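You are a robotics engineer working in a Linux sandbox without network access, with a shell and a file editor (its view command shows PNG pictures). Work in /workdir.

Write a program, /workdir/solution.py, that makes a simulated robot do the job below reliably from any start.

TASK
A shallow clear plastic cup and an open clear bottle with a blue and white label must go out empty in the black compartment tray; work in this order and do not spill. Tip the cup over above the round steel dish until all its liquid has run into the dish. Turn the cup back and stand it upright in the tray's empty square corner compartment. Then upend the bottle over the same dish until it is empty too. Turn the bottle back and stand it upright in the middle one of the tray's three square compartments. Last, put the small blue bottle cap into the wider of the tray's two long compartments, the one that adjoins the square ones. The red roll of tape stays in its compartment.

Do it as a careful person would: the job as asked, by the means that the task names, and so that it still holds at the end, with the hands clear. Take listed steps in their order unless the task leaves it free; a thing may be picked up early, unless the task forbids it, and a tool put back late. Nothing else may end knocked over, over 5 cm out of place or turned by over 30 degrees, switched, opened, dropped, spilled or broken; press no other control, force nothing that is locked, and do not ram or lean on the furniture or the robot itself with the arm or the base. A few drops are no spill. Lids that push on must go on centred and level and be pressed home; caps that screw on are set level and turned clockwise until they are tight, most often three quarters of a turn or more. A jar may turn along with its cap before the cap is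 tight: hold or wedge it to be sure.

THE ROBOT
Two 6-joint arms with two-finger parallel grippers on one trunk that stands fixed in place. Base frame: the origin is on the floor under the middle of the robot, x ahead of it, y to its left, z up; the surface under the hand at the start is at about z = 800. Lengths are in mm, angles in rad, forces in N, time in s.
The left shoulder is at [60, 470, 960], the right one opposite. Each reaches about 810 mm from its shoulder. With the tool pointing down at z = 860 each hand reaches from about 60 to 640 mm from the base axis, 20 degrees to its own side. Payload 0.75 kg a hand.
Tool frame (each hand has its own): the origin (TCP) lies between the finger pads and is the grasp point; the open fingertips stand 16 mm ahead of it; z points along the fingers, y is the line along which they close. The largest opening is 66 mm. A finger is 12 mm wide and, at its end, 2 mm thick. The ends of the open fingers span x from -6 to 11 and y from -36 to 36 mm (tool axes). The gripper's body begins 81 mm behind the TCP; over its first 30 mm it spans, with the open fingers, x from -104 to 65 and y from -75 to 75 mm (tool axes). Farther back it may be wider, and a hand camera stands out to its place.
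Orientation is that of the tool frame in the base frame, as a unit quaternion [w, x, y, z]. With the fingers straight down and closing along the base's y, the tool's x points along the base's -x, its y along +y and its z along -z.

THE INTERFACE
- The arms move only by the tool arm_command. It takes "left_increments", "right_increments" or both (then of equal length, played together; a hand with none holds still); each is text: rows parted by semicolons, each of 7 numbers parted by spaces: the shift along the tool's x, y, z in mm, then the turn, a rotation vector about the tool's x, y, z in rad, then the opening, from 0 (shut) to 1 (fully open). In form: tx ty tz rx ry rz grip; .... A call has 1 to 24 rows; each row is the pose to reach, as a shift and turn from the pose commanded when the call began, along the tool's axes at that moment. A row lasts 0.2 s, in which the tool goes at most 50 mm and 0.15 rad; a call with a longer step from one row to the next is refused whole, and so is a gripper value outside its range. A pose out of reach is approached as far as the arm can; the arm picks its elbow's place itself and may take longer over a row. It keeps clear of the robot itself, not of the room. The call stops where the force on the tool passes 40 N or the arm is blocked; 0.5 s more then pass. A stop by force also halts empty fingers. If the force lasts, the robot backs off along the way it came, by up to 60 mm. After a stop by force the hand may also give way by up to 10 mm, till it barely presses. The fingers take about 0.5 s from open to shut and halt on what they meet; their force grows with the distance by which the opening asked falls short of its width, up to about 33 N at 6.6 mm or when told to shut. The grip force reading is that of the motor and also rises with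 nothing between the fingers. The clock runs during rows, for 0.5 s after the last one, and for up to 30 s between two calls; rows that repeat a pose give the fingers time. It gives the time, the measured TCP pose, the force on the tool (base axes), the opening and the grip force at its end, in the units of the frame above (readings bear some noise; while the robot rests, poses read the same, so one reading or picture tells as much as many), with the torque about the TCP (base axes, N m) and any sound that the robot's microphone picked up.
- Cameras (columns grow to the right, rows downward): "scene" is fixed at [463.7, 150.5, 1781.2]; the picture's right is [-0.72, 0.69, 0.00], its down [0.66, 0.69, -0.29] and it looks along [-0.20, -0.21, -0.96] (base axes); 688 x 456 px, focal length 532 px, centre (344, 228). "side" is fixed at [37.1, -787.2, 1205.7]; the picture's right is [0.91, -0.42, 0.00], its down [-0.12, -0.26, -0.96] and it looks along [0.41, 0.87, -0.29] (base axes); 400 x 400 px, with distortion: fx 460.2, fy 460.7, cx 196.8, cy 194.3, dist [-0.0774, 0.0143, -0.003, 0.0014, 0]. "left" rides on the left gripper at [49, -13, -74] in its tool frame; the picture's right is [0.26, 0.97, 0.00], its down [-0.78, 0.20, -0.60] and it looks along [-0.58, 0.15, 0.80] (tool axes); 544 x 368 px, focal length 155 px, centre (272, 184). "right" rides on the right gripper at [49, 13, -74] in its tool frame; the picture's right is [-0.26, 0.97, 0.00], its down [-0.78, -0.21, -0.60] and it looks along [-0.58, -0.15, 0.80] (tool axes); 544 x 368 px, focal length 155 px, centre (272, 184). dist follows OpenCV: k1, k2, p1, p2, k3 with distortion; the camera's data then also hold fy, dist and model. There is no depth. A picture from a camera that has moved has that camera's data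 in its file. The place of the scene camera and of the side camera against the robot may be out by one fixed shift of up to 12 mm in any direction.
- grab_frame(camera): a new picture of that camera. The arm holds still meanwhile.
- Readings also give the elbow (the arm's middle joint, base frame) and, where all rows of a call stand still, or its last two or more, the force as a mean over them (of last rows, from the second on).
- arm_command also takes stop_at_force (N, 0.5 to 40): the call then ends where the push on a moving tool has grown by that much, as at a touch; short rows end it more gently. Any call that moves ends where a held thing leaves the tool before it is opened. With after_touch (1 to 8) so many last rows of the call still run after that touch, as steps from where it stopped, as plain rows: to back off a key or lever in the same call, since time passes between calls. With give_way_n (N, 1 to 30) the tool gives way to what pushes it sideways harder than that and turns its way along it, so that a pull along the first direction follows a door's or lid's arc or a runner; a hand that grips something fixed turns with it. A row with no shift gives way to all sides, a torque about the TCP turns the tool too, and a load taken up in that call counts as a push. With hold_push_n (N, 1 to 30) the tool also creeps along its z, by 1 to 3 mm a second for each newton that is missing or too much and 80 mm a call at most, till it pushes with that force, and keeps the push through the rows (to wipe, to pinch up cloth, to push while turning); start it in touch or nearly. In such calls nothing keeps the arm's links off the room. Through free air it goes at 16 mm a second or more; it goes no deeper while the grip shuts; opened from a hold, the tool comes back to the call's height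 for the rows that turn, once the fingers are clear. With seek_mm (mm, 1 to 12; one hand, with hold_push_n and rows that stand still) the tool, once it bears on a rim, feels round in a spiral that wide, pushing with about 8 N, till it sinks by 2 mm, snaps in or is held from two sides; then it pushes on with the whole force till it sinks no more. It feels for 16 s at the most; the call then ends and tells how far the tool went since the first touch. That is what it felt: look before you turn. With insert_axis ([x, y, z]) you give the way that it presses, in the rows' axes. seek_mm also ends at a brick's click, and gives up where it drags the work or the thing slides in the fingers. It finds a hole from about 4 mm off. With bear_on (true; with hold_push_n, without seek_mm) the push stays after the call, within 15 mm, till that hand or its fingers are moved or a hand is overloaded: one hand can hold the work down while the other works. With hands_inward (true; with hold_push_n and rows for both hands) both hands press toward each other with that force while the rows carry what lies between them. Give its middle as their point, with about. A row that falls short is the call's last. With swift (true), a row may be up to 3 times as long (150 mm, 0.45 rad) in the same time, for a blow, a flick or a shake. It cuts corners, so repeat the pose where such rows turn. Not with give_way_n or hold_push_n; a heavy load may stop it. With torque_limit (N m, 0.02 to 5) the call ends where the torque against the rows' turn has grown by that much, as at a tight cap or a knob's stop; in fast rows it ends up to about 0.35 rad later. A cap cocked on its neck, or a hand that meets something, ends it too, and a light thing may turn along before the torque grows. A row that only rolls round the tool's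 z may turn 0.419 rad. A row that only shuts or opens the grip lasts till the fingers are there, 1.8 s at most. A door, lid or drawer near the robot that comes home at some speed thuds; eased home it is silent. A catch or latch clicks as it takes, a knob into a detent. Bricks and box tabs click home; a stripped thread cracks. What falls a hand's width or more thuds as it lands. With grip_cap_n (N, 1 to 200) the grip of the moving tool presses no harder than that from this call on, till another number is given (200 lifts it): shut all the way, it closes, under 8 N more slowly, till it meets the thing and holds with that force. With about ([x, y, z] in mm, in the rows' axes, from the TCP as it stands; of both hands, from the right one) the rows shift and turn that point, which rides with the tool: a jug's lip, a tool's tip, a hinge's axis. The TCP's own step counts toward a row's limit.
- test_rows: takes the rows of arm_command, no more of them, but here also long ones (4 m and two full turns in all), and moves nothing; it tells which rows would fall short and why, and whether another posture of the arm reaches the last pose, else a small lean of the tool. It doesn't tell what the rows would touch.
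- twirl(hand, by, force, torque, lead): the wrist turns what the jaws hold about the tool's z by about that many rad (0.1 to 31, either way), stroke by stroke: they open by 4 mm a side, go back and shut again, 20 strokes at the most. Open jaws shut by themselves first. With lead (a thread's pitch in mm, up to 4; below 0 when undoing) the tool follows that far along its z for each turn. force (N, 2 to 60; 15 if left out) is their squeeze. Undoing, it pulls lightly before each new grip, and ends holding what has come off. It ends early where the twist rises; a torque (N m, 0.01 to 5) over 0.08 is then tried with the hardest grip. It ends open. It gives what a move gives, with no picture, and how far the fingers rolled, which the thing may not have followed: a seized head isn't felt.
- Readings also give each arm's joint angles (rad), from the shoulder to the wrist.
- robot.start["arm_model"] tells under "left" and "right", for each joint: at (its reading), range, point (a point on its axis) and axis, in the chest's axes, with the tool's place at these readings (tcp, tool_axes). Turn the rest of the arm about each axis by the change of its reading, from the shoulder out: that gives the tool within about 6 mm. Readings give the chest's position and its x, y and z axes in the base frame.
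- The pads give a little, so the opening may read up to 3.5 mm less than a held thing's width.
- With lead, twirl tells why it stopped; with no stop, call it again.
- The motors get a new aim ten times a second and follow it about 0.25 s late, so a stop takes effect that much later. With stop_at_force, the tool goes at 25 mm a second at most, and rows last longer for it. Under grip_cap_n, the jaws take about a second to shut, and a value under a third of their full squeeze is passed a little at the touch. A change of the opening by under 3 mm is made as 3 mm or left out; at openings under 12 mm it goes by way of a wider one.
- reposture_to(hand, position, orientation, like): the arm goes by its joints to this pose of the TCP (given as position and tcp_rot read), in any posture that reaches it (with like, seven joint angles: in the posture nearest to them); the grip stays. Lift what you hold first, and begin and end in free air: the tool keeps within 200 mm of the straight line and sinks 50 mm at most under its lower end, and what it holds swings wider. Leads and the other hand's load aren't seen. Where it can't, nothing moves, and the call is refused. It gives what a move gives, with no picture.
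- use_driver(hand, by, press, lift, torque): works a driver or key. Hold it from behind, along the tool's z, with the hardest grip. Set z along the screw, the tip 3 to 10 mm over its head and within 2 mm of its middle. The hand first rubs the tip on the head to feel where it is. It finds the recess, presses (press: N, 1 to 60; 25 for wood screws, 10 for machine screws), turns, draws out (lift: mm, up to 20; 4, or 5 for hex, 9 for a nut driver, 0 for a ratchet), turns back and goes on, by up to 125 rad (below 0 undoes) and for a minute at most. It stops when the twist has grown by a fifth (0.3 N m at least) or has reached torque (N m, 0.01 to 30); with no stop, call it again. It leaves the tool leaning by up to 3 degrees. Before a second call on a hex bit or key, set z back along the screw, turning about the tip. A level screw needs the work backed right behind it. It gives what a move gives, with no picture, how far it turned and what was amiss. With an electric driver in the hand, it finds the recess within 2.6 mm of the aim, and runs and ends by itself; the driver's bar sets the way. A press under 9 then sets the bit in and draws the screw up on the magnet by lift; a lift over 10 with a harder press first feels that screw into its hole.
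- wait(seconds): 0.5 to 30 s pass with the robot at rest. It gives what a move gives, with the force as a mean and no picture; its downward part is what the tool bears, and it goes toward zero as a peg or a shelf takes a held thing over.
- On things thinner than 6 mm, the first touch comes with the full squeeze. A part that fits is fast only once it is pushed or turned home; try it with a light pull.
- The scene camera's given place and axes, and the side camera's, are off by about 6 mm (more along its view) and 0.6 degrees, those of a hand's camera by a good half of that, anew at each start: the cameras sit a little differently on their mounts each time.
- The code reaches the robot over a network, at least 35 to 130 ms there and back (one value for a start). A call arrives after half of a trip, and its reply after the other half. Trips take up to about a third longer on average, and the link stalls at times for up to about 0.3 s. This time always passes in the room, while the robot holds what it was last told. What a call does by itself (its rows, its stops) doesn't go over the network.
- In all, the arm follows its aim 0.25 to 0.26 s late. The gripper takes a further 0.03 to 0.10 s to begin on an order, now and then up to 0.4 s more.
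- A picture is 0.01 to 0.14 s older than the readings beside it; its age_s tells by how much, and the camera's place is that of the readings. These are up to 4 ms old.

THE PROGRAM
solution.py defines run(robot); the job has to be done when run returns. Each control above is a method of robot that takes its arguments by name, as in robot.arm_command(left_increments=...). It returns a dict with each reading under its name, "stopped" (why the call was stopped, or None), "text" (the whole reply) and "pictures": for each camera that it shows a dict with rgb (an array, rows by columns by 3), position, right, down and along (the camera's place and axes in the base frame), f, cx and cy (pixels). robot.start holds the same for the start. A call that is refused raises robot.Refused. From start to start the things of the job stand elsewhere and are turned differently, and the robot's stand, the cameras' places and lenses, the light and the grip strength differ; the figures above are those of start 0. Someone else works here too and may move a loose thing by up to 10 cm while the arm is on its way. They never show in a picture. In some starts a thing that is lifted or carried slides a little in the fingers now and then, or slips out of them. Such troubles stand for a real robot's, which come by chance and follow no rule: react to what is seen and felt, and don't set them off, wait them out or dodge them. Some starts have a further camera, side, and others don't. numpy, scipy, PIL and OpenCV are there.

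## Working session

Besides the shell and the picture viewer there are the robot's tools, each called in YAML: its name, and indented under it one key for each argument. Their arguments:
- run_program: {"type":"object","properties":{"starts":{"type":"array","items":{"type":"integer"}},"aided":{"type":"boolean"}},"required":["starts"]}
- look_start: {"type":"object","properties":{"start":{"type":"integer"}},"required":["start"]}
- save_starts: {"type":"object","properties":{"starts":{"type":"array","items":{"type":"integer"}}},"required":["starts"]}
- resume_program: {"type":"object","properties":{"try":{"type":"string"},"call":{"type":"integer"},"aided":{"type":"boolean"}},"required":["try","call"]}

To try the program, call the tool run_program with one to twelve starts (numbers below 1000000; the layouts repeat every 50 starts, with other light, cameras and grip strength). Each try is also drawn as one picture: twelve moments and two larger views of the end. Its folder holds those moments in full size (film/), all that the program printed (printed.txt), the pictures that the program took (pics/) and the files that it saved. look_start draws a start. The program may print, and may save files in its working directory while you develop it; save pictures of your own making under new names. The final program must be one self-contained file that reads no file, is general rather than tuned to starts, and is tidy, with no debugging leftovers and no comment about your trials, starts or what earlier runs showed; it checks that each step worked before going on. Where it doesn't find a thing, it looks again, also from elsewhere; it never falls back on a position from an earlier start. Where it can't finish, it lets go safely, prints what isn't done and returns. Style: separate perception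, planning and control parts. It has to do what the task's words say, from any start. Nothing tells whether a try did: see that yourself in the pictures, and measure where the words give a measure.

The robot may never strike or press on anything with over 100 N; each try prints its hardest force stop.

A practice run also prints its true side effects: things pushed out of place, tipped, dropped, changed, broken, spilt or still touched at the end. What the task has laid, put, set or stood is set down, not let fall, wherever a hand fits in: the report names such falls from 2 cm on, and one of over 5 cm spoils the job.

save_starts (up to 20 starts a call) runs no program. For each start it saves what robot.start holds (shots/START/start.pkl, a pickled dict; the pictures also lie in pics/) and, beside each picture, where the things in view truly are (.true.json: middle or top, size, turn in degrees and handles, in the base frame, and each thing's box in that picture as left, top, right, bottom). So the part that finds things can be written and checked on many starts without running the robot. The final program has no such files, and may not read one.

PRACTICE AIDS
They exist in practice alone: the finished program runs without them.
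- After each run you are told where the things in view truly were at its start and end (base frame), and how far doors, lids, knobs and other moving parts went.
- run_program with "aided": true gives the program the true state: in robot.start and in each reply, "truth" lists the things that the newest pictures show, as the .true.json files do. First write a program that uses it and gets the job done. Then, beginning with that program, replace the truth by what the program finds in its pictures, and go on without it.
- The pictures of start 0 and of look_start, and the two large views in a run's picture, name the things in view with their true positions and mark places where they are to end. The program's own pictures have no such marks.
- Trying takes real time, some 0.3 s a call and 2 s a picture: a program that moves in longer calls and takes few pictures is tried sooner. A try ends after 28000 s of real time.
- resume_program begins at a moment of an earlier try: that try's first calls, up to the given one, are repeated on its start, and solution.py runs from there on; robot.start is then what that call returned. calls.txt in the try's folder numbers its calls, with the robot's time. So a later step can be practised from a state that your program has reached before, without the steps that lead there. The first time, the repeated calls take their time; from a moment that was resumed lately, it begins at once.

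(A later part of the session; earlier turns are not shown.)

```bash
cd /workdir; cat src/p3_percept.py src/p4_find.py src/p5_eyes.py
```

```text
# ======================================================================================
# Perception: pictures, and the estimate of where everything truly is
# ======================================================================================

def camera_pose(data):
    left, _, right = np.linalg.svd(np.c_[data["right"], data["down"], data["along"]])
    return pose(data["position"], left @ right)


class Picture:
    """A picture, split into brightness, blueness and redness relative to the bench's white."""

    def __init__(self, camera, data):
        self.camera, self.focal = camera, data["f"]
        self.centre = np.array([data["cx"], data["cy"]]) - 0.5
        rgb = data["rgb"].astype(np.float32)
        grey = rgb.mean(2)
        pale = (grey >= np.percentile(grey, 70)) & (np.ptp(rgb, axis=2) < 0.3 * grey + 10)
        r, g, b = np.moveaxis(rgb / np.maximum(np.median(rgb[pale], 0) if pale.any() else 200, 60), 2, 0)
        self.channels = np.float32([(r + g + b) / 3, b - (r + g) / 2, r - (g + b) / 2])
        self.size = np.array(grey.shape[::-1])
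        self.blurred = {}

    def pixels(self, points):
        """Pixels of points in the camera's frame."""
        return points[..., :2] / np.maximum(points[..., 2:], 1.0) * self.focal + self.centre

    def holds(self, pixels, margin=4):
        return np.all((pixels > margin) & (pixels < self.size - 1 - margin), -1)

    def sample(self, channel, pixels, blur):
        if (channel, blur) not in self.blurred:
            self.blurred[channel, blur] = cv2.GaussianBlur(self.channels[channel], (0, 0), blur)
        places = np.clip(pixels, -10, 5000).astype(np.float32).reshape(-1, 2)
        padded = np.r_[places, np.zeros((-len(places) % 1024, 2), np.float32)].reshape(-1, 1024, 2)
        values = cv2.remap(self.blurred[channel, blur], padded, None, cv2.INTER_LINEAR,
                           borderMode=cv2.BORDER_REPLICATE)
        return values.ravel()[:len(places)].reshape(pixels.shape[:-1])

    def strength(self, cue, pixels, normals, scale, blur=0.7):
        """How well edges show at these pixels; about 1 where they do. `scale` is in pixels a mm."""
        reach = np.maximum(1.8 + blur, 3.0 * scale)[..., None] if cue.ridge else 0.5 + blur
        inner, outer = (self.sample(cue.channel, pixels + side * reach * normals, blur) for side in (-1, 1))
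        if cue.ridge:
            return (self.sample(cue.channel, pixels, blur) - np.maximum(inner, outer)) / cue.contrast
        return self.may_show(cue, pixels, normals, blur) * (inner - outer) / cue.contrast

    def may_show(self, cue, pixels, normals, blur=0.7):
        if cue.ground:
            ground = self.sample(LIGHT, pixels + (1.5 + 3 * blur) * normals, blur)
            return (ground > cue.ground[0]) & (ground < cue.ground[1])
        return np.ones(pixels.shape[:-1], bool)

    def any_strength(self, cue, *where):
        """The same against whatever background."""
        return np.max([self.strength(look, *where) for look in {cue, ELSEWHERE.get(cue, cue)}], 0)

    def trace(self, edge, frame):
        """Pixels, outward normals and scales of an edge whose thing has this pose in the camera's frame."""
        points = apply(frame, edge.points)
        pixels = self.pixels(points)
        along = unit(self.pixels(apply(frame, edge.points + 0.2 * edge.along)) - pixels)
        normals = along[..., ::-1] * [1, -1]
        outward = np.sum((self.pixels(apply(frame, edge.points + 0.2 * edge.outward)) - pixels) * normals, -1)
        scales = self.focal / np.maximum(points[..., 2], 1.0)
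        return pixels, normals * np.sign(outward)[..., None], scales


class Estimate:
    """A Kalman estimate of small corrections, six to a frame, in a tree of frames.

    The frames are the hands (whose corrections are joint offsets), the cameras and the things.
    """

    OFFSET_SPREAD = np.radians([0.5, 0.5, 0.5, 1.5, 1.5, 3.5])
    PLAY_SPREAD = np.array([1.5, 1.5, 1.5, 3, 3, 3]) * 1e-3

    def __init__(self, start):
        self.slots, self.parents, self.bases = {}, {}, {}
        self.mean, self.covariance = np.zeros(0), np.zeros((0, 0))
        self.joints, self.gaps, self.last_joints = {}, {}, {}
        self.note(start)
        self.attach("bench", None, pose(BENCH_Z * Z), [0, 0, 1.5, 0, 0, 0])
        self.attach("scene camera", None, camera_pose(start["pictures"]["scene"]), [8, 8, 9] + [0.007] * 3)
        for hand in HANDS:
            self.reset(hand, self.OFFSET_SPREAD)
            self.reset(hand + " play", self.PLAY_SPREAD)
            self.last_joints[hand] = self.joints[hand]
            mount = inverse(forward(hand, self.joints[hand])) @ camera_pose(start["pictures"][hand])
            self.attach(hand + " camera", hand, mount, [3, 3, 3] + [0.005] * 3)

    def note(self, readings):
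        for hand in HANDS:
            self.joints[hand] = np.delete(np.array(readings[hand + "_joint angles"], float), 2)
            self.gaps[hand] = max(readings[hand + "_finger_gap"], 0.0)

    def reset(self, name, spread):
        if name not in self.slots:
            self.slots[name] = len(self.mean) + np.arange(6)
            self.mean, self.covariance = np.pad(self.mean, (0, 6)), np.pad(self.covariance, (0, 6))
        slot = self.slots[name]
        self.mean[slot], self.covariance[slot], self.covariance[:, slot] = 0, 0, 0
        self.loosen(name, spread)

    def loosen(self, name, spread):
        self.covariance[self.slots[name], self.slots[name]] += np.square(spread) + 1e-12

    def attach(self, name, parent, base, spread):
        """From now on the frame rides on this parent, at about this pose in the parent's frame."""
        self.parents[name], self.bases[name] = parent, base
        self.reset(name, spread)

    def stands(self, name):
        return self.parents.get(name) in ("bench", "tray")

    def held_by(self, hand):
        held = [name for name, parent in self.parents.items() if parent == "grip"]
        return held[0] if held and self.parents["grip"] == hand else None

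    def forget(self, name):
        self.parents.pop(name, None)
        self.bases.pop(name, None)

    def adopt(self, match):
        self.mean, self.covariance = match.mean, match.covariance

    def age_play(self):
        """The share of the hands' errors that isn't constant fades as the arms move."""
        for hand in HANDS:
            keep = 0.97 * np.exp(-np.abs(self.joints[hand] - self.last_joints[hand]).sum())
            slot = self.slots[hand + " play"]
            self.mean[slot] *= keep
            self.covariance[slot] *= keep
            self.covariance[:, slot] *= keep
            self.loosen(hand + " play", self.PLAY_SPREAD * np.sqrt(1 - keep ** 2))
            self.last_joints[hand] = self.joints[hand]

    def offsets(self, hand, means=None):
        means = self.mean if means is None else means
        return means[..., self.slots[hand]] + means[..., self.slots[hand + " play"]]

    def true_joints(self, hand):
        return self.joints[hand] + self.offsets(hand)

    def frame(self, name, means=None):
        """The pose of a frame in the base frame; one for each of the given means."""
        means = self.mean if means is None else means
        if name is None:
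            return np.eye(4)
        if name in HANDS:
            return forward(name, self.joints[name] + self.offsets(name, means))
        return self.frame(self.parents[name], means) @ self.bases[name] @ nudge(means[..., self.slots[name]])

    def relative(self, name, other):
        """The pose of one frame in another."""
        return inverse(self.frame(other)) @ self.frame(name)

    def snapshot(self):
        return copy.deepcopy(vars(self))

    def restore(self, snapshot):
        vars(self).update(snapshot)


Track = namedtuple("Track", "name edge")
Match = namedtuple("Match", "mean covariance score shares counts")


class Matcher:
    """Fits the edges that the estimate expects in a picture to those that it shows."""

    def __init__(self, estimate, picture, names):
        self.estimate, self.picture, self.camera = estimate, picture, picture.camera + " camera"
        self.hidden = self.finger_mask()
        self.tracks = [Track(name, edge) for name in names for edge in self.visible_edges(name)]

    def finger_mask(self):
        mask = np.zeros(self.picture.size[::-1], np.uint8)
        hand = self.picture.camera
        if hand in HANDS:
            view = self.estimate.relative(hand, self.camera)
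            for side, corners in zip((1, -1), finger_corners(self.estimate.gaps[hand])):
                root = corners[0] * [0, 1, 0] + np.array([[21, 14, -30], [21, 20, -50], [-20, 20, -72], [-25, -20, -72]]) * [1, side, 1]
                outline = self.picture.pixels(apply(view, np.r_[corners, root]))
                cv2.fillConvexPoly(mask, cv2.convexHull(np.int32(np.clip(outline, -3000, 3000))), 1)
        return cv2.dilate(mask, np.ones((9, 9), np.uint8)) > 0

    def behind_arms(self, points):
        """Which of these points (base frame) the arms hide."""
        estimate, eye = self.estimate, self.estimate.frame(self.camera)[:3, 3]
        balls = np.concatenate([np.r_[arm_balls(hand, estimate.true_joints(hand)),
                                      moved_balls(estimate.frame(hand), finger_balls(estimate.gaps[hand]))]
                                for hand in HANDS if hand != self.picture.camera])
        centres, lengths = balls[:, :3] - eye, np.linalg.norm(points - eye, axis=1, keepdims=True)
        depths = unit(points - eye) @ centres.T
        through = np.sum(centres ** 2, 1) - depths ** 2 < (balls[:, 3] + 2) ** 2
        return np.any(through & (depths > 0) & (depths < lengths), 1)

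    def behind_things(self, name, points):
        """Which of these points (base frame) of one thing the others hide."""
        estimate, hidden = self.estimate, np.zeros(len(points), bool)
        for other in {"tray", *SCREENS} & set(estimate.bases) - {name, PART_OF.get(name)}:
            local, eye = apply(inverse(estimate.frame(other)), points), estimate.relative(self.camera, other)[:3, 3]
            if other == "tray":
                hidden |= behind_walls(local, eye)
            elif (name, other) not in SHOWS_THROUGH:
                hidden |= behind_round(SCREENS[other], local, eye)
        return hidden

    def unhidden(self, name, points):
        """Which of these points (base frame) the camera can see."""
        local = apply(inverse(self.estimate.frame(self.camera)), points)
        pixels = self.picture.pixels(local)
        seen = self.picture.holds(pixels) & (local[..., 2] > 15)
        if name == self.picture.camera:
            return seen
        column, row = np.clip(pixels, 0, self.picture.size - 1).astype(int).T
        return seen & ~(self.hidden[row, column] | self.behind_arms(points) | self.behind_things(name, points))

    def visible_edges(self, name):
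        frame = self.estimate.frame(name)
        eye = self.estimate.relative(self.camera, name)[:3, 3]
        if name not in HANDS and np.linalg.norm(eye) > 900 and self.picture.camera in HANDS:
            return []
        edges = finger_edges(self.estimate.gaps[name]) if name in HANDS else EDGES[name](eye)
        if not edges:
            return []
        seen = self.unhidden(name, apply(frame, np.concatenate([edge.points for edge in edges])))
        keeps = np.split(seen, np.cumsum([len(edge.points) for edge in edges])[:-1])
        return [part(edge, keep) for edge, keep in zip(edges, keeps) if keep.any()]

    def views(self, means):
        """Each tracked thing's pose in the camera's frame."""
        camera = inverse(self.estimate.frame(self.camera, means))
        return {name: camera @ self.estimate.frame(name, means) for name in {track.name for track in self.tracks}}

    def scores(self, means, blur):
        """How much of the expected edges shows under each of these means."""
        views, total = self.views(means), 0
        for name, edge in self.tracks:
            pixels, normals, scales = self.picture.trace(edge, views[name])
            total = total + np.clip(self.picture.any_strength(edge.cue, pixels, normals, scales, blur), 0, 1).sum(-1)
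        return total

    def search(self, edge, pixels, normals, scales, windows):
        """For each point, how far along its normal the edge shows best, and whether it does show."""
        limit = np.ceil(windows.max()) + 1
        steps = np.arange(-limit, limit + 0.25, 0.5)
        places = (pixels[:, None, None] + normals[:, None, None] * steps[:, None, None]
                  + (normals[:, ::-1] * [1, -1])[:, None, None] * np.array([-1.2, 0, 1.2])[:, None])
        strength = self.picture.any_strength(edge.cue, places, normals[:, None, None], scales[:, None, None]).mean(-1)
        before, here, after = strength[:, :-2], strength[:, 1:-1], strength[:, 2:]
        near = steps[1:-1] / windows[:, None]
        merit = np.where((here >= before) & (here > after) & (here > 0.35) & (np.abs(near) <= 1),
                         np.tanh(here / 1.5) * np.exp(-0.5 * near ** 2), 0)
        rows, best = np.arange(len(pixels)), merit.argmax(1)
        before, here, after = before[rows, best], here[rows, best], after[rows, best]
        fine = 0.25 * (before - after) / np.minimum(before - 2 * here + after, -1e-6)
        return steps[1:-1][best] + np.clip(fine, -0.5, 0.5), merit[rows, best] > 0

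    def refine(self, mean, windows):
        """An iterated, robust Kalman update that begins at this mean and narrows its search."""
        prior, root = self.estimate.mean, np.linalg.cholesky(self.estimate.covariance)
        names = np.concatenate([[name] * len(edge.points) for name, edge in self.tracks])
        state = np.linalg.solve(root, mean - prior)
        for window in windows:
            views = self.views(prior + root @ state + np.r_[np.zeros((1, len(prior))), 1e-3 * root.T])
            slopes, misses, found, noise, due = [], [], [], [], []
            for name, edge in self.tracks:
                pixels, normals, scales = self.picture.trace(edge, views[name][0])
                moved = self.picture.pixels(apply(views[name][1:], edge.points)) - pixels
                slopes.append(np.sum(moved * normals, -1).T / 1e-3)
                noise.append(np.hypot(0.5, 0.4 * scales))
                miss, shows = self.search(edge, pixels, normals, scales, np.maximum(window, 3 * noise[-1]))
                misses.append(miss)
                found.append(shows)
                due.append(self.picture.may_show(edge.cue, pixels, normals))
            slopes, misses, found, noise, due = map(np.concatenate, (slopes, misses, found, noise, due))
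            aims, width = misses + slopes @ state, np.maximum(noise, window / 4)
            for _ in range(4):
                weights = found / (width ** 2 + (aims - slopes @ state) ** 2)
                information = np.eye(len(state)) + slopes.T @ (slopes * weights[:, None])
                state = np.linalg.solve(information, slopes.T @ (weights * aims))
        fits = found & (np.abs(aims - slopes @ state) < 1.6 * noise)
        covariance = root @ np.linalg.solve(information, root.T)
        outcomes = {name: fits[(names == name) & (due | fits)] for name in set(names[due | fits])}
        return Match(prior + root @ state, (covariance + covariance.T) / 2, fits.sum() - 1.3 * state @ state,
                     {name: hits.mean() for name, hits in outcomes.items()},
                     {name: len(hits) for name, hits in outcomes.items()})

    def guesses(self, draws, root):
        """Means worth refining: the best of the draws, each improved by narrower draws around it."""
        guesses = self.estimate.mean + 1.2 * draws @ root.T
        best = guesses[np.argsort(-self.scores(guesses, 3.0))[:6]]
        near = best[:, None] + 0.3 * draws[:200] @ root.T
        scores = self.scores(near.reshape(-1, len(root)), 2.0).reshape(len(best), -1)
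        return list(near[np.arange(len(best)), scores.argmax(1)])

    def match(self):
        """The best fit, from the estimate itself and, if that is in doubt by some pixels, from guesses around it."""
        if not self.tracks:
            return Match(self.estimate.mean, self.estimate.covariance, 0, {}, {})
        root = np.linalg.cholesky(self.estimate.covariance)
        draws = np.random.default_rng(0).normal(size=(1500, len(root)))
        views = self.views(self.estimate.mean + draws[:50] @ root.T)
        doubt = max(self.picture.pixels(apply(views[name], edge.points)).std(0).mean() for name, edge in self.tracks)
        starts = [self.estimate.mean] + (self.guesses(draws, root) if doubt > 2 else [])
        windows = (10, 7, 5, 3, 2, 2) if doubt > 2 else (4, 3, 2, 2)
        return max((self.refine(start, windows) for start in starts), key=lambda match: match.score)


# ======================================================================================
# Perception: finding things anywhere on the bench
# ======================================================================================

WORK_AREA = np.array([[170.0, -450], [690, 560]])
Sighting = namedtuple("Sighting", "frame quality")


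def template(name, eye, full=False):
    """The edges of a thing that stands on the bench, with those of its liquid."""
    edges = EDGES[name](eye)
    if full:
        level = POOLS[name][1] * Z
        edges = edges + [edge._replace(points=edge.points + level) for edge in EDGES[name + " pool"](eye - level)]
    return [edge for edge in edges if len(edge.points)]


def template_scores(picture, edges, views, blur):
    """Mean strength of the edges at each of these poses in the camera's frame."""
    total, count = 0, 0
    for edge in edges:
        pixels, normals, scales = picture.trace(edge, views)
        strengths = picture.strength(edge.cue, pixels, normals, scales, blur) * picture.holds(pixels)
        total = total + np.clip(strengths, -0.5, 1).sum(-1)
        count = count + picture.may_show(edge.cue, pixels, normals, blur).sum(-1)
    return total / np.maximum(count, 20)


def tone_scores(picture, name, views):
    """The share of the thing's telling colours that shows at each of these poses."""
    shares = np.ones(len(views))
    for level, channel, low, high in TONES.get(name, ()):
        values = picture.sample(channel, picture.pixels(apply(views, ring(*level, None, 8).points)), 0.7)
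        shares *= np.minimum(1.25 * np.mean((values > low) & (values < high), -1), 1)
    return shares


def square_grid(half, step):
    line = np.arange(-half + step / 2, half, step)
    return np.stack(np.meshgrid(line, line, [0]), -1).reshape(-1, 3)


def sightings(estimate, picture, name, full=False, height=0.0, count=4):
    """The places on the bench that look most like a round thing, the best first."""
    camera = estimate.relative(picture.camera + " camera", "bench")
    view, found = inverse(camera), []

    def best_near(centre, half, step, blur):
        places = centre + square_grid(half, step)
        views = view @ pose(places)
        scores = template_scores(picture, template(name, camera[:3, 3] - centre, full), views, blur)
        scores *= tone_scores(picture, name, views)
        return Sighting(pose(places[scores.argmax()]), scores.max())

    for x, y in itertools.product(*(np.arange(low + 24, high + 24, 48) for low, high in WORK_AREA.T)):
        centre = apply(view, np.array([[x, y, height]]))[0]
        if centre[2] > 30 and picture.holds(picture.pixels(centre), -30):
            found.append(best_near(np.array([x, y, height]), 24, 4, 1.2))
    found.sort(key=lambda sighting: -sighting.quality)
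    found = [best_near(sighting.frame[:3, 3], 4, 0.8, 0.7) for sighting in found[:count]]
    return sorted(found, key=lambda sighting: -sighting.quality)


def tray_sighting(estimate, picture):
    """The tray, found by swinging it round the roll of tape, and the end of it that holds the tape."""
    camera = estimate.relative(picture.camera + " camera", "bench")
    best, best_end = Sighting(None, -1), 0
    for tape, end in itertools.product(sightings(estimate, picture, "tape", height=TRAY_FLOOR, count=2), (-1, 1)):
        for heading in np.arange(0, 2 * np.pi, 0.2):
            swings = pose(tape.frame[:3, 3] - TRAY_FLOOR * Z, about(Z, heading + np.linspace(0, 0.18, 10)))
            frames = swings @ pose([-SQUARES_X, -end * SQUARE_PITCH, 0])
            edges = template("tray", (inverse(frames[5]) @ camera)[:3, 3])
            scores = (template_scores(picture, edges, inverse(camera) @ frames, 1.5) + tape.quality) / 2
            if scores.max() > best.quality:
                best, best_end = Sighting(frames[scores.argmax()], scores.max()), end
    return best, best_end


def bare_spots(estimate, picture, radius=45):
    """Places (base frame) round which the picture shows nothing but the bench's pale top."""
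    spots = np.array([[x, y, 0] for x, y in itertools.product(*(np.arange(*span, 20) for span in WORK_AREA.T))])
    disc = np.array([point for point in square_grid(radius, 4) if np.linalg.norm(point) < radius])
    pixels = picture.pixels(apply(estimate.relative("bench", picture.camera + " camera"), spots[:, None] + disc))
    light = picture.sample(LIGHT, pixels, 1.0)
    bare = picture.holds(pixels).all(1) & (light.min(1) > np.maximum(0.55, 0.7 * light.max(1)))
    return apply(estimate.frame("bench"), spots[bare])


# ======================================================================================
# Perception: looking
# ======================================================================================

THINGS = ("tray", "cup", "bottle", "cap", "dish")
# A thing is found at this quality; it is seen where at least this share of so many edge points fits.
Proof = namedtuple("Proof", "quality share count")
PROOFS = {"tray": Proof(0.6, 0.6, 12), "cup": Proof(0.55, 0.55, 15), "bottle": Proof(0.5, 0.38, 20),
          "cap": Proof(0.68, 0.55, 6), "dish": Proof(0.67, 0.5, 12)}


class Eyes:
    """Takes pictures and keeps the estimate up to date with them."""

    def __init__(self, robot):
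        self.robot, self.estimate = robot, Estimate(robot.start)
        self.tape_end = 0               # which end of the tray holds the tape
        self.full = set(POOLS)          # the things that hold liquid
        self.lost = set(THINGS)         # those to be searched for
        self.calibrated = set()         # the hands whose cameras have been set right

    def picture(self, camera):
        """A new picture. A hand's camera is first set right by the open fingers that it shows."""
        estimate = self.estimate
        picture = Picture(camera, self.robot.grab_frame(camera=camera)["pictures"][camera])
        estimate.age_play()
        for name in THINGS:
            self.allow_move(name, 1)
        if camera in HANDS and camera not in self.calibrated and self.fingers_free(camera):
            match = Matcher(estimate, picture, [camera]).match()
            if match.shares[camera] > 0.8:
                estimate.adopt(match)
                self.calibrated.add(camera)
        return picture

    def fingers_free(self, hand):
        return self.estimate.gaps[hand] > 25 and not self.estimate.held_by(hand)

    def allow_move(self, name, amount):
        """The thing may have been pushed, or have slid in the fingers."""
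        if self.estimate.parents.get(name) == "grip":
            self.estimate.loosen("grip", np.sqrt(amount) * np.array([1.2, 0.3, 1, 0.03, 0.04, 0]))
        elif self.estimate.stands(name):
            self.estimate.loosen(name, amount * np.array([0.25, 0.25, 0, 0, 0, 0.001 * (name == "tray")]))

    def put(self, name, frame, spread=15):
        """Note that a thing stands at about this pose in the bench's frame, on the bench or in the tray."""
        estimate = self.estimate
        in_tray = estimate.relative("bench", "tray") @ frame if name != "tray" and estimate.stands("tray") else None
        if in_tray is not None and np.all(np.abs(in_tray[:2, 3]) < TRAY[:2]):
            settle = np.array([3, 0.08, 0.08, 0]) * (name != "cap")
            estimate.attach(name, "tray", pose([*in_tray[:2, 3], TRAY_FLOOR]), [spread, spread, *settle])
        else:
            estimate.attach(name, "bench", frame, [spread, spread, 0.3, 0, 0, 0.03 * (name == "tray")])
        if name == "tray":
            estimate.attach("tape", name, pose([SQUARES_X, self.tape_end * SQUARE_PITCH, TRAY_FLOOR]), [2, 2, 0, 0, 0, 0])
        if name in POOLS and name in self.full:
            estimate.attach(name + " pool", name, pose(POOLS[name][1] * Z), [0, 0, 2.5, 0, 0, 0])

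    def set_down(self, name, spread):
        """Note that the thing has come to stand about under where it was last seen, and may have pushed the tray."""
        self.put(name, pose(self.estimate.relative(name, "bench")[:3, 3] * [1, 1, 0]), spread)
        self.allow_move("tray", 8)

    def take(self, name, hand, thing):
        """Note that a hand holds the thing, at about this pose in the tool frame. Its spin doesn't matter."""
        grip = pose(rotation=thing[:3, :3])
        self.estimate.attach("grip", hand, grip, [2.5, 1, 2, 0.05, 0.05, 0])
        self.estimate.attach(name, "grip", inverse(grip) @ thing, np.zeros(6))
        self.estimate.forget(name + " pool")
        self.lost.discard(name)

    def search(self, picture, name):
        """Look for a thing all over the bench."""
        if name == "tray":
            sighting, end = tray_sighting(self.estimate, picture)
        else:
            found = sightings(self.estimate, picture, name, name in self.full)
            sighting, end = found[0] if found else Sighting(None, 0), self.tape_end
        note("search", name, picture.camera, sighting.quality, sighting.frame[:2, 3] if sighting.quality > 0 else "")
        if sighting.quality > PROOFS[name].quality:
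            self.tape_end = end
            self.put(name, sighting.frame)
        return sighting.quality > PROOFS[name].quality

    def match(self, picture, things):
        """The best fit of these things, those that it proves, and those that don't show as they should."""
        names = [name for name in EDGES if PART_OF.get(name, name) in things and name in self.estimate.bases]
        if picture.camera in self.calibrated and self.fingers_free(picture.camera):
            names.append(picture.camera)
        match = Matcher(self.estimate, picture, names).match()
        amiss = {name for name in things if match.shares.get(name, 1) < PROOFS[name].share}
        return match, {name for name in things if match.counts.get(name, 0) >= PROOFS[name].count} - amiss, amiss

    def fit(self, picture, wanted=(), search=False):
        """Fit the estimate to the things that the picture shows, and tell which those are.

        Wanted things that don't show where they should are tried nearby, and with `search` anywhere.
        """
        estimate = self.estimate
        match, seen, amiss = self.match(picture, THINGS)
        for name in THINGS:
            if name in wanted and (name in amiss or search and name in self.lost):
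                before = estimate.snapshot()
                if search and estimate.parents.get(name) != "grip":
                    worth_trying = self.search(picture, name)
                else:
                    worth_trying = name in amiss
                    self.allow_move(name, 25)
                retry = self.match(picture, THINGS) if worth_trying else None
                note("retry", name, match.shares.get(name, 0), retry and retry[0].shares.get(name, 0))
                if retry and name in retry[1]:
                    match, seen, amiss = retry
                    self.lost.discard(name)
                else:
                    estimate.restore(before)
        if amiss:
            note("amiss", *["%s %.2f/%d" % (name, match.shares[name], match.counts[name]) for name in amiss])
            match, seen, _ = self.match(picture, [name for name in THINGS if name not in amiss])
        estimate.adopt(match)
        logged(self, picture, match)
        return seen

    def look(self, camera, wanted=(), search=False):
        return self.fit(self.picture(camera), wanted, search)
```

```bash
cd /workdir; cat src/p6_plan.py src/p7_control.py dev/wrap.py
```

```text
# ======================================================================================
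# Planning
# ======================================================================================

def ball_ring(radius, height, size):
    return np.c_[ring(radius, height, None, 8).points, np.full(8, size)]


# The things as upright posts (radius, height) to keep clear of, and as balls while they are held.
POSTS = {"cup": [(40, 34)], "bottle": [(28, 108), (20, 124), (14, 148)], "dish": [(45, 36)], "cap": [(14, 16)]}
BODIES = {"cup": np.r_[ball_ring(33, 26, 8), ball_ring(24, 7, 7)],
          "bottle": np.r_[ball_ring(20, 8, 8), balls_along(30 * Z, 97 * Z, 28, 4), balls_along(124 * Z, 138 * Z, 13, 2)],
          "cap": ball_ring(7, 8, 8)}
TRAY_BOX, PLINTH_BOX = np.array([85, 120, 35]), np.array([195, 700, 845])
IDLE_ARM_BALLS = (balls_along(0 * X, FOREARM * X, 60, 4), balls_along(-110 * Z, -25 * Z, [110, 65], 2))
SAFE_CLEARANCE, LEAST_CLEARANCE = 25.0, 6.0

# The posture of an idle arm, and those from which a hand's camera looks down on the bench.
PARK = np.array([0, -0.3, 1.7, 0, 1.5, 0])
LOOKOUTS = np.array([[0.2, 0.1, 1.4, 0, 1.9, 0], [0.7, 0.25, 1.2, 0, 1.9, 0], [1.0, 0.45, 0.95, 0, 1.9, 0]])

# A grip: the thing's pose in the tool frame, the stations of the approach in the thing's frame, and the jaws' opening.
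Grip = namedtuple("Grip", "name thing approach gap")
Choice = namedtuple("Choice", "cost joints tool")


class Obstacles:
    """What one arm has to keep clear of, as flat-topped posts and boxes."""

    def __init__(self, estimate, hand, other_joints=PARK):
        self.hand = hand
        names, posts = ["bench"], [(0, 0, 1e4, estimate.frame("bench")[2, 3])]
        for name, shape in POSTS.items():
            if estimate.stands(name):
                x, y, z = estimate.frame(name)[:3, 3]
                names += [name] * len(shape)
                posts += [(x, y, radius, z + height) for radius, height in shape]
        for frame, balls in zip(arm_frames(other_hand(hand), other_joints)[1:], IDLE_ARM_BALLS):
            names += ["arm"] * len(balls)
            posts += [(x, y, radius, z + radius) for x, y, z, radius in moved_balls(frame, balls)]
        self.posts, self.boxes = np.array(posts), [(np.eye(4), PLINTH_BOX)]
        if estimate.stands("tray"):
            self.boxes.append((estimate.frame("tray"), TRAY_BOX))
        self.names = np.array(names + ["plinth", "tray"][:len(self.boxes)])
        self.tops = np.r_[self.posts[:, 3], [frame[2, 3] + box[2] for frame, box in self.boxes]]

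    def without(self, name):
        rest = copy.copy(self)
        rest.tops = np.where(self.names == name, 0, self.tops)
        return rest

    def gaps(self, balls):
        """Level distances from the balls' centres to the obstacles."""
        gaps = [np.hypot(balls[..., :1] - self.posts[:, 0], balls[..., 1:2] - self.posts[:, 1]) - self.posts[:, 2]]
        for frame, box in self.boxes:
            outside = np.abs((balls[..., :2] - frame[:2, 3]) @ frame[:2, :2]) - box[:2]
            gaps.append(np.linalg.norm(np.maximum(outside, 0), axis=-1, keepdims=True))
        return np.maximum(np.concatenate(gaps, -1), 0)

    def clearance(self, balls, but=()):
        above, gaps = balls[..., 2:3] - self.tops, self.gaps(balls)
        distances = np.where(gaps > 0, np.hypot(gaps, np.maximum(above, 0)), above) - balls[..., 3:]
        return distances[..., ~np.isin(self.names, but)].min((-1, -2))

    def lift(self, balls, margin):
        """How far the balls have to rise to be clear by the margin."""
        room = (balls[..., 3:] + margin) ** 2 - self.gaps(balls) ** 2
        return np.where(room > 0, self.tops + np.sqrt(np.abs(room)) - balls[..., 2:3], -np.inf).max((-1, -2))

    def arm_clearance(self, joints, tip_balls, but=()):
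        """The clearance of the whole arm. What is at its tip (tool frame) may touch the obstacles in `but`."""
        arm = arm_balls(self.hand, joints)[..., len(UPPER_ARM_BALLS):, :]
        return np.minimum(self.clearance(arm), self.clearance(moved_balls(forward(self.hand, joints), tip_balls), but))


def tip_balls(gap, name=None, thing=None):
    """The fingers, with what they hold."""
    return finger_balls(gap) if name is None else np.r_[finger_balls(gap), moved_balls(thing, BODIES[name])]


def posture_cost(joints):
    """Postures near a joint's limit, or with a rolled forearm, cost more."""
    room = np.minimum(joints - JOINT_LOW, JOINT_HIGH - joints)
    return np.sum(np.maximum(1 - room / 0.3, 0) ** 2, -1) + 0.3 * joints[..., 3] ** 2 + 0.03 * joints[..., 5] ** 2


def clearance_cost(clearance):
    return np.where(clearance < LEAST_CLEARANCE, np.inf, 3 * np.maximum(1 - clearance / SAFE_CLEARANCE, 0) ** 2)


def solve_paths(hand, tools):
    """Joint angles along each row of tool poses, and which rows the arm can follow."""
    joints = [solve(hand, tools[:, 0])]
    for k in range(1, tools.shape[1]):
        joints.append(solve(hand, tools[:, k], joints[-1]))
    joints = np.stack(joints, 1)
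    return joints, in_range(joints).all(1) & (np.abs(np.diff(joints, axis=1)).max((1, 2)) < 0.7)


def cheapest(obstacles, tools, tips, but, extra=0.0, precise=False):
    """Of rows of tool poses, the one that the arm follows best. Precise moves want a bent wrist."""
    joints, possible = solve_paths(obstacles.hand, tools)
    extra = extra + precise * 0.5 * np.maximum(1 - np.abs(joints[..., 4]).min(1) / 0.3, 0) ** 2
    costs = np.where(possible, posture_cost(joints).max(1) + extra, np.inf)
    for batch in np.array_split(np.argsort(costs)[:possible.sum()], 1 + possible.sum() // 100):
        if len(batch):
            costs[batch] += clearance_cost(obstacles.arm_clearance(joints[batch], tips, but).min(1))
    best = costs.argmin()
    return Choice(costs[best], joints[best], tools[best])


ALL_ROUND = np.radians(np.arange(-180, 180, 2))


def spun(feet, spins):
    return pose(feet, about(Z, spins))


CUP_SLOPE, CUP_PINCH = np.radians(14), np.array([36.5, 29])
PAD_MIDDLE, FINGERTIP = np.array([3.0, 0, 6]), np.array([5.0, 0, 17.5])


def grips(name):
    """The ways to hold a thing. In each the tool heads along the thing's x."""
    if name == "cup":
        for side, pitch in itertools.product((1, -1), np.radians([40, 47, 55, 63])):
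            lean = about(X, -side * CUP_SLOPE)
            axes = lean @ tool_axes(0, pitch)
            tool = pose(side * CUP_PINCH[0] * Y + CUP_PINCH[1] * Z - axes @ PAD_MIDDLE, axes)
            yield Grip((name, side, pitch), inverse(tool), np.array([[-45, 0, 55], [0, 0, 32], [0, 0, 0]]) @ lean.T, 32.0)
    elif name == "bottle":
        for pitch in np.radians([12, 17, 23]):
            axes = tool_axes(0, pitch)
            yield Grip((name, pitch), inverse(pose(85 * Z + axes @ [-2, 0, 5], axes)), np.outer([-75, -42, 0], X), FULL_GAP)
    else:
        for pitch in np.radians([98, 90, 82, 74, 67, 60]):
            axes = tool_axes(0, pitch)
            yield Grip((name, pitch), inverse(pose(8 * Z - axes @ [4, 0, 11], axes)), np.array([[-20, 0, 60], [0, 0, 30], [0, 0, 0]]), 54.0)


def presses():
    """The ways to bring the shut fingers just above the cup's floor."""
    for pitch in np.radians([90, 80, 70, 62]):
        axes = tool_axes(0, pitch)
        tool = pose([25 * np.cos(pitch), 0, 12] - axes @ FINGERTIP, axes)
        yield Grip(("press", pitch), inverse(tool), np.array([[-20, 0, 70], [0, 0, 35], [0, 0, 0]]), 0.0)


WIDTHS = {"cup": 3.2, "bottle": 51.0, "cap": 25.0}
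RELEASE_GAPS = {"cup": 13.0, "bottle": FULL_GAP, "cap": 36.0}


def plan_pick(obstacles, name, foot, grip):
    """From which side to take a thing: the postures at the stations of the approach."""
    tools = spun(foot, ALL_ROUND)[:, None] @ pose(grip.approach) @ inverse(grip.thing)
    touched = (name, "bench") if grip.gap else (name, "bench", "tray")
    return cheapest(obstacles, tools, tip_balls(grip.gap), touched, precise=True)


def goal_compartment(name, tape_end):
    return {"cup": 1 - tape_end, "bottle": 1, "cap": 3}[name]


def tray_goals(name, tray, tape_end, thing):
    """The poses in which a held thing may be let go in its compartment, and their costs.

    Each is as low as the opening fingers can get between the walls.
    """
    index = goal_compartment(name, tape_end)
    foot = np.r_[OPENINGS[index].mean(0), TRAY_FLOOR]
    if name == "cap":
        goals = np.array([spun(foot + [0, y, CAP[0, 0] * abs(lean)], spin) @ pose(rotation=about(Y, lean))
                          for lean in (0, -0.11, 0.11, -0.22, 0.22, 0.32) for y in range(-72, 73, 12) for spin in (0, np.pi)])
    else:
        goals = spun(foot + [2, 0, 0], ALL_ROUND) if name == "bottle" else spun(foot + [2, 2 * tape_end, 0], ALL_ROUND)
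    fingers = apply(goals @ inverse(thing), finger_points(RELEASE_GAPS[name]))
    lifts = np.where(compartment(fingers, 1.0) == index, 0, TRAY_TOP + 1 - fingers[..., 2]).max(1).clip(0)
    low = lifts < max(MOST_DROP, lifts.min() + 2)
    return (tray @ shifted(goals, lifts[:, None] * Z))[low], (2 * tilt(goals) + (lifts / 12) ** 2)[low]


def bench_goals(spots):
    goals = spun(spots[:, None], ALL_ROUND[::4]).reshape(-1, 4, 4)
    return goals, np.zeros(len(goals))


def in_compartment(name, place, tape_end):
    """Whether a thing at this pose in the tray's frame stands upright where it belongs."""
    inside = compartment(place[:3, 3], 0.6 * POSTS[name][0][0]) == goal_compartment(name, tape_end)
    return bool(inside and place[2, 3] < TRAY_FLOOR + 8 and tilt(place) < 0.2)


HOVER, MOST_DROP = 46.0, 16.0


def plan_place(obstacles, name, goals, costs, thing):
    """How to set a held thing down: the postures above the goal, halfway and at the goal."""
    if not len(goals):
        return Choice(np.inf, None, None)
    tools = pose(np.array([1, 0.5, 0])[:, None] * HOVER * Z) @ goals[:, None] @ inverse(thing)
    return cheapest(obstacles, tools, finger_balls(RELEASE_GAPS[name]), ("tray", "bench"), costs, precise=True)


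# For pouring: the mouth (radius, height), how far past the dish's middle its lip is held, and the tilts at
# which the liquid may begin to run and has run out. From the cup it also runs back along the wall's outside.
Pour = namedtuple("Pour", "mouth lead runs_from runs_to")
POURS = {"cup": Pour((39.5, 33), 9.0, np.radians(25), np.radians(85)),
         "bottle": Pour((10.5, 148), -14.0, np.radians(85), np.radians(135))}
FULL_TILTS = {"cup": np.radians([115, 103]), "bottle": np.radians([150, 138])}
POUR_SPEEDS = {"cup": 0.8, "bottle": 0.3}
POUR_STEPS = 16


def pour_orientations(thing, full_tilt):
    """Rows of tool orientations that tip the held thing from upright to the full tilt."""
    upright, axis = thing[:3, :3].T, thing[:3, 2]
    pitch, roll = np.arcsin(-upright[2, 2]), np.arctan2(upright[2, 1], -upright[2, 0])
    rolls, shares, rows = np.linspace(0, np.pi, 181), np.linspace(0.05, 1, POUR_STEPS), []
    for end_pitch, way in itertools.product(np.radians(np.arange(-8, 57, 8)), (1, -1)):
        enough = (tool_axes(0, end_pitch, roll + way * rolls) @ axis)[:, 2] < np.cos(full_tilt)
        for swing, dip in itertools.product((-0.6, -0.3, 0, 0.3, 0.6), (0, 0.3)) if enough.any() else ():
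            rows.append(tool_axes(swing * (shares - 0.5), pitch + shares * (end_pitch - pitch) + dip * np.sin(np.pi * shares),
                                  roll + shares * way * rolls[enough.argmax()]))
    return np.array(rows).reshape(-1, POUR_STEPS, 3, 3)


def pour_choice(obstacles, name, dish, thing, full_tilt):
    (radius, height), lead, runs_from, runs_to = POURS[name]
    headings = heading_to(obstacles.hand, dish) + np.radians(np.arange(-90, 91, 15))
    axes = (about(Z, headings)[:, None, None] @ pour_orientations(thing, full_tilt)).reshape(-1, POUR_STEPS, 3, 3)
    held = pose(rotation=axes) @ thing
    up, tilts = held[..., :3, 2], tilt(held)
    ahead = unit(up * [1, 1, 0])
    lips = held[..., :3, 3] + height * up + radius * (up[..., 2:] * ahead - np.sin(tilts)[..., None] * Z)
    tools = pose(dish + (POSTS["dish"][0][1] + 12) * Z + lead * ahead - lips, axes)
    fit = (np.all((tilts < runs_from) | (np.linalg.norm(lips, axis=-1) > 50), 1)
           & in_range(solve(obstacles.hand, shifted(tools, 30 * Z)), 0.25).all(1))
    if not fit.any():
        return Choice(np.inf, None, None)
    tools, runs, tips = tools[fit], ((tilts > runs_from) & (tilts < runs_to))[fit], tip_balls(WIDTHS[name], name, thing)
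    lifts = np.array([np.maximum(obstacles.lift(moved_balls(row, GRIPPER_BALLS), 18),
                                 obstacles.lift(moved_balls(row, tips), 11)) for row in tools]).clip(0)
    steps = np.abs(np.subtract.outer(*[np.arange(POUR_STEPS)] * 2))
    lifts = (lifts[:, None] - 12 * steps).max(-1)
    return cheapest(obstacles, shifted(tools, lifts[..., None] * Z), tips, ("dish",), ((lifts * runs).max(1) / 30) ** 2)


def plan_pour(obstacles, name, dish, thing):
    """A way of tipping that keeps the lip low over the dish, and the fingers out of the stream."""
    choices = [pour_choice(obstacles, name, dish, thing, full_tilt) for full_tilt in FULL_TILTS[name]]
    return min((choice._replace(cost=choice.cost + k) for k, choice in enumerate(choices)), key=lambda choice: choice.cost)


def levelled(hand, paths, axis):
    """The paths, with the wrist turned so that the held thing's lean changes evenly from end to end."""
    probes, paths = np.r_[np.zeros((1, 6)), 1e-3 * np.eye(6)[3:]], paths.copy()
    for _ in range(3):
        leans = (forward(hand, paths[..., None, :] + probes)[..., :3, :3] @ axis)[..., :2]
        slopes = (leans[..., 1:, :] - leans[..., :1, :]) / 1e-3
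        miss = leans[..., 0, :] - np.linspace(leans[:, 0, 0], leans[:, -1, 0], paths.shape[1], axis=1)
        square = np.swapaxes(slopes, -1, -2) @ slopes + 0.03 * np.eye(2)
        paths[..., 3:] -= (slopes @ np.linalg.solve(square, miss[..., None]))[..., 0]
    return paths


def plan_transit(obstacles, start, goal, tips, axis=None):
    """A clear path between two postures, if need be up and over. `axis` (tool frame) is to stay upright."""
    hand = obstacles.hand

    def corners(joints):
        tool = forward(hand, joints)
        inward = unit((SHOULDER[hand] - tool[:3, 3]) * [1, 1, 0])
        return [joints] + [reach(hand, shifted(tool, up * Z + back * inward), joints)
                           for up, back in ((30, 0), (70, 0), (120, 0), (180, 0), (60, 60), (130, 60), (40, -60))]

    paths = np.array([np.r_[np.linspace(start, a, 7)[:-1], np.linspace(a, b, 30), np.linspace(b, goal, 7)[1:]]
                      for a, b in itertools.product(corners(start), corners(goal))])
    if axis is not None:
        paths = levelled(hand, paths, axis)
    tools = forward(hand, paths)
    clearances = obstacles.arm_clearance(paths, tips)
    from_start, from_goal = (apart(tools, tools[:, k, None])[0] for k in (0, -1))
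    wanted = np.minimum(np.minimum(clearances[:, :1] + 0.25 * from_start, clearances[:, -1:] + 0.25 * from_goal), 35)
    short = (wanted - clearances).max(1)
    unsafe = ((clearances < np.minimum(wanted - 4, 10)).any(1) | ~in_range(paths[:, 1:-1], 0.1).all(1))
    if axis is not None:
        leans = np.arccos((tools[..., :3, :3] @ axis)[..., 2].clip(-1, 1))
        unsafe |= leans.max(1) > leans[:, [0, -1]].max(1) + 0.12
    costs = np.where(unsafe, np.inf, apart(tools[:, 1:], tools[:, :-1])[0].sum(1) + 20 * short)
    if np.isinf(costs.min()):
        raise Trouble("no clear way for the %s arm" % hand)
    return paths[costs.argmin()]


Option = namedtuple("Option", "cost obstacles grip")


def placing_options(estimate, name, goals):
    """The hands and grips with which a thing can be set down at one of goals(thing)."""
    options = []
    for hand, grip in itertools.product(HANDS, grips(name)):
        obstacles = Obstacles(estimate, hand).without(name)
        options.append(Option(plan_place(obstacles, name, *goals(grip.thing), grip.thing).cost, obstacles, grip))
    return [option for option in options if np.isfinite(option.cost)]


def with_pick(options, name, foot):
    options = [option._replace(cost=option.cost + plan_pick(option.obstacles, name, foot, option.grip).cost)
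               for option in options]
    return [option for option in options if np.isfinite(option.cost)]


def with_pour(options, name, dish):
    options = [option._replace(cost=option.cost + plan_pour(option.obstacles, name, dish, option.grip.thing).cost)
               for option in options]
    return [option for option in options if np.isfinite(option.cost)]


def tray_options(estimate, name, tape_end):
    return placing_options(estimate, name, lambda thing: tray_goals(name, estimate.frame("tray"), tape_end, thing))


def roomy_spots(estimate, name, spots):
    """Of these spots on the bench, those with room for the thing and the fingers round it."""
    balls = np.c_[spots + 20 * Z, np.zeros(len(spots))][:, None]
    return spots[Obstacles(estimate, HANDS[0]).without(name).clearance(balls, ("bench",)) > POSTS[name][0][0] + 30]


def stopovers(estimate, name, tape_end, spots):
    """Spots near the middle between the arms from which some hand can easily take the thing to the tray."""
    spots, options = roomy_spots(estimate, name, spots), tray_options(estimate, name, tape_end)
    farther = np.max([np.linalg.norm(spots - SHOULDER[hand], axis=1) for hand in HANDS], 0)
    spots = spots[np.argsort(farther)][:48:2]
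    costs = np.array([min((option.cost for option in with_pick(options, name, spot)), default=np.inf) for spot in spots])
    return spots[costs < costs.min(initial=np.inf) + 1.5]


def choose_grip(estimate, name, tape_end, full, spots, failures):
    """The hand and grip that best suit a thing. If neither hand can do it all, those that get it to a stopover.

    A hand and grip that have failed count for less.
    """
    foot = estimate.frame(name)[:3, 3]

    def pouring(options):
        return with_pour(options, name, estimate.frame("dish")[:3, 3]) if full else options

    options = pouring(with_pick(tray_options(estimate, name, tape_end), name, foot))
    if not options:
        goals = bench_goals(stopovers(estimate, name, tape_end, spots))
        options = with_pick(placing_options(estimate, name, lambda thing: goals), name, foot)
        options = pouring(options) or options
    if not options:
        raise Trouble("neither hand can bring the %s to the tray" % name)
    best = min(options, key=lambda option: option.cost + failures.count((option.obstacles.hand, option.grip.name)))
    return best.obstacles.hand, best.grip


def choose_press(estimate, failures):
    """The hand and its orientation for pressing the cup home."""
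    def cost(hand, press):
        plan = plan_pick(Obstacles(estimate, hand), "cup", estimate.frame("cup")[:3, 3], press)
        return plan.cost + 2 * np.cos(press.name[1]) + failures.count((hand, press.name))
    return min(itertools.product(HANDS, presses()), key=lambda option: cost(*option))


def aside_posture(obstacles, joints, tips):
    """A little back and up, so that the cameras see what lay under the hand."""
    tool, swerves = forward(obstacles.hand, joints), np.linspace(-1.2, 1.2, 5)
    shifts = 30 * Z - 90 * flat(np.arctan2(tool[1, 2], tool[0, 2]) + swerves)
    postures = np.array([reach(obstacles.hand, shifted(tool, shift), joints) for shift in shifts])
    costs = posture_cost(postures) + clearance_cost(obstacles.arm_clearance(postures, tips)) + np.abs(swerves)
    costs[~in_range(postures, 0.05)] = np.inf
    return postures[costs.argmin()] if np.isfinite(costs.min()) else joints


def waiting_posture(hand, thing):
    """Out of the cameras' way, with the held thing upright."""
    wrist = apply(forward(hand, PARK), -WRIST_TO_TCP * Z[None])[0] + 60 * X
    axes = about(Z, ALL_ROUND) @ thing[:3, :3].T
    joints = solve(hand, pose(wrist + WRIST_TO_TCP * axes[:, :, 2], axes))
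    return joints[np.where(in_range(joints), posture_cost(joints), np.inf).argmin()]


# ======================================================================================
# Control
# ======================================================================================

class Arm:
    """Moves one arm along true joint angles, making up for its offsets, its sag and its friction."""

    SAG = np.array([0, 4.1, 1.4, 15, 9, 0]) * 1e-3          # rad per N m
    DRAG = np.array([3, 0, 0, 2, 3.5, 3.5]) * 1e-3          # rad
    LOAD_DRAG = np.array([0, 3.1, 2.0, 0, 0, 0]) * 1e-3     # rad per N m
    NEAR_ENOUGH = np.array([1, 1, 1.5, 4, 3, 5]) * 1e-3     # rad

    def __init__(self, robot, estimate, hand):
        self.robot, self.estimate, self.hand = robot, estimate, hand
        self.gap, self.trims = FULL_GAP, np.zeros((3, 6))
        self.command = self.read_pose(robot.start)

    def read_pose(self, reply):
        w, x, y, z = reply[self.hand + "_tcp_rot"]
        return pose(reply[self.hand + "_position"], Rotation.from_quat([x, y, z, w]).as_matrix())

    @property
    def joints(self):
        return self.estimate.true_joints(self.hand)

    @property
    def tool(self):
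        return self.estimate.frame(self.hand)

    @property
    def width(self):
        return self.estimate.gaps[self.hand]

    def call(self, control, command, **arguments):
        """Call one of the robot's controls, which leaves the arm commanded to this pose."""
        try:
            reply = control(**arguments)
        except self.robot.Refused as refusal:
            raise Trouble("the %s arm refused: %s" % (self.hand, refusal)) from refusal
        self.estimate.note(reply)
        self.command = self.read_pose(reply) if reply["stopped"] else command
        if reply["stopped"]:
            raise Trouble("the %s arm was stopped: %s" % (self.hand, reply["stopped"]))

    def reposture(self, joints):
        """Let the robot find its own way to a posture; for use in free air."""
        tool = forward(self.hand, joints)
        x, y, z, w = Rotation.from_matrix(tool[:3, :3]).as_quat().tolist()
        self.call(self.robot.reposture_to, tool, hand=self.hand, position=tool[:3, 3].tolist(),
                  orientation=[w, x, y, z], like=np.insert(joints, 2, 0).tolist())

    def send(self, poses):
        """Command these poses, one to a row, with more rows where a step would be too long."""
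        rows = [self.command]
        for aim in poses:
            distance, angle = apart(rows[-1], aim)
            rows += list(blend(rows[-1], aim, np.linspace(0, 1, 2 + int(max(distance / 48, angle / 0.14)))[1:]))
        for first in range(1, len(rows), 24):
            steps = inverse(self.command) @ np.array(rows[first:first + 24])
            numbers = np.c_[steps[:, :3, 3], turn_vector(steps[:, :3, :3]), np.full(len(steps), self.gap / FULL_GAP)]
            text = "; ".join(" ".join("%.5f" % number for number in row) for row in numbers)
            self.call(self.robot.arm_command, rows[first + len(steps) - 1], **{self.hand + "_increments": text})

    def paced(self, path, speed):
        """The joint angles for each row along a path, with a gentle start and end."""
        tools = forward(self.hand, path)
        distances, angles = apart(tools[1:], tools[:-1])
        rows = np.max([distances / 30, angles / 0.1, np.abs(np.diff(path, axis=0)).max(1) / 0.12], 0) / speed
        marks = np.r_[0, np.cumsum(rows + 1e-6)]
        shares = np.linspace(0, 1, 3 + int(1.3 * marks[-1]))[1:]
        shares = shares - 0.5 * np.sin(2 * np.pi * shares) / (2 * np.pi)
        return np.stack([np.interp(shares * marks[-1], marks, column) for column in path.T], 1)

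    def commands(self, aims):
        """The poses to command for these joint angles, and the way in which each joint moves last."""
        commands, reached = [], self.joints
        for aim in aims:
            ways = np.where(np.abs(aim - reached) > self.NEAR_ENOUGH, np.sign(aim - reached), 0).astype(int)
            reached = np.where(ways != 0, aim, reached)
            loads = joint_loads(self.hand, aim)
            lead = ways * (self.DRAG + self.LOAD_DRAG * np.abs(loads)) - self.SAG * loads + self.trims[ways, range(6)]
            commands.append(aim - self.estimate.offsets(self.hand) + lead)
        return forward(self.hand, np.array(commands)), ways

    def follow(self, path, speed=1.0, touching=False):
        """Go along a path of joint angles. Unless something is touched, learn from how far short it falls."""
        poses, ways = self.commands(self.paced(np.array([self.joints, *path]), speed))
        self.send([*poses, poses[-1]])
        miss = reach(self.hand, forward(self.hand, path[-1]), self.joints) - self.joints
        if np.abs(miss).max() > 0.15:
            raise Trouble("the %s arm didn't get to its aim" % self.hand)
        if not touching:
            self.trims[ways, range(6)] = np.clip(self.trims[ways, range(6)] + 0.6 * miss * (ways != 0), -0.01, 0.01)

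    def go(self, tool, speed=0.4, tolerance=1.6, touching=False):
        """Go straight to a tool pose, and correct until it is reached."""
        for _ in range(1 if touching else 4):
            self.follow(straight_path(self.hand, self.joints, tool)[1:], speed, touching)
            distance, angle = apart(self.tool, tool)
            if distance < tolerance and angle < 0.02 * tolerance:
                break

    def rest(self, seconds=0.2):
        """Hold still, with the joints' friction unloaded."""
        poses, _ = self.commands([self.joints])
        self.send([poses[0]] * round(seconds / 0.2))

    def jaws(self, gap):
        self.gap = gap
        self.rest(1.4)


# ---- development only ----
import pickle, traceback
LOG, DEV = [], {}
def note(*a): LOG.append(dict(call='note', text=' '.join(str(np.round(x, 2)) if isinstance(x, (float, np.ndarray)) else str(x) for x in a)))
def snap(*cams):
    for c in cams:
        try: DEV['robot'].grab_frame(camera=c)
        except Exception: pass
class Logged:
    def __init__(s, robot):
        s._r, s.Refused = robot, robot.Refused
        s.start = s._add('start', {}, robot.start)
    def _add(s, name, kw, r):
        d = {k: v for k, v in r.items() if k not in ('pictures', 'arm_model')}
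        d['call'], d['kw'] = name, kw
        if name in ('start', 'grab_frame'):
            d['pictures'] = {c: dict(p, rgb=cv2.imencode('.png', p['rgb'])[1]) for c, p in r['pictures'].items()}
        if 'est' in DEV and name == 'grab_frame': d['est'] = copy.deepcopy(DEV['est'].__dict__)
        LOG.append(d)
        return {k: v for k, v in r.items() if k != 'truth'}
    def __getattr__(s, name):
        return lambda **kw: s._add(name, kw, getattr(s._r, name)(**kw))
_init, _follow, _run = Estimate.__init__, Arm.follow, run
def _i(s, start): _init(s, start); DEV['est'] = s
def logged(s, picture, m):
    [d for d in LOG if d['call'] == 'grab_frame' and picture.camera in d['pictures']][-1].update(post=copy.deepcopy(s.estimate.__dict__), match=dict(m._asdict(), mean=0, covariance=0))
def _w(s, path, *a, **k):
    _follow(s, path, *a, **k); LOG[-1].update(hand=s.hand, miss=path[-1] - s.joints, off=s.tool[:3, 3] - forward(s.hand, path[-1])[:3, 3], goal=path[-1])
Estimate.__init__, Arm.follow = _i, _w
def run(robot):
    DEV['robot'] = Logged(robot)
    try: _run(DEV['robot'])
    except Exception: print(traceback.format_exc()[-900:])
    finally: pickle.dump(LOG, open('log.pkl', 'wb'))
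```

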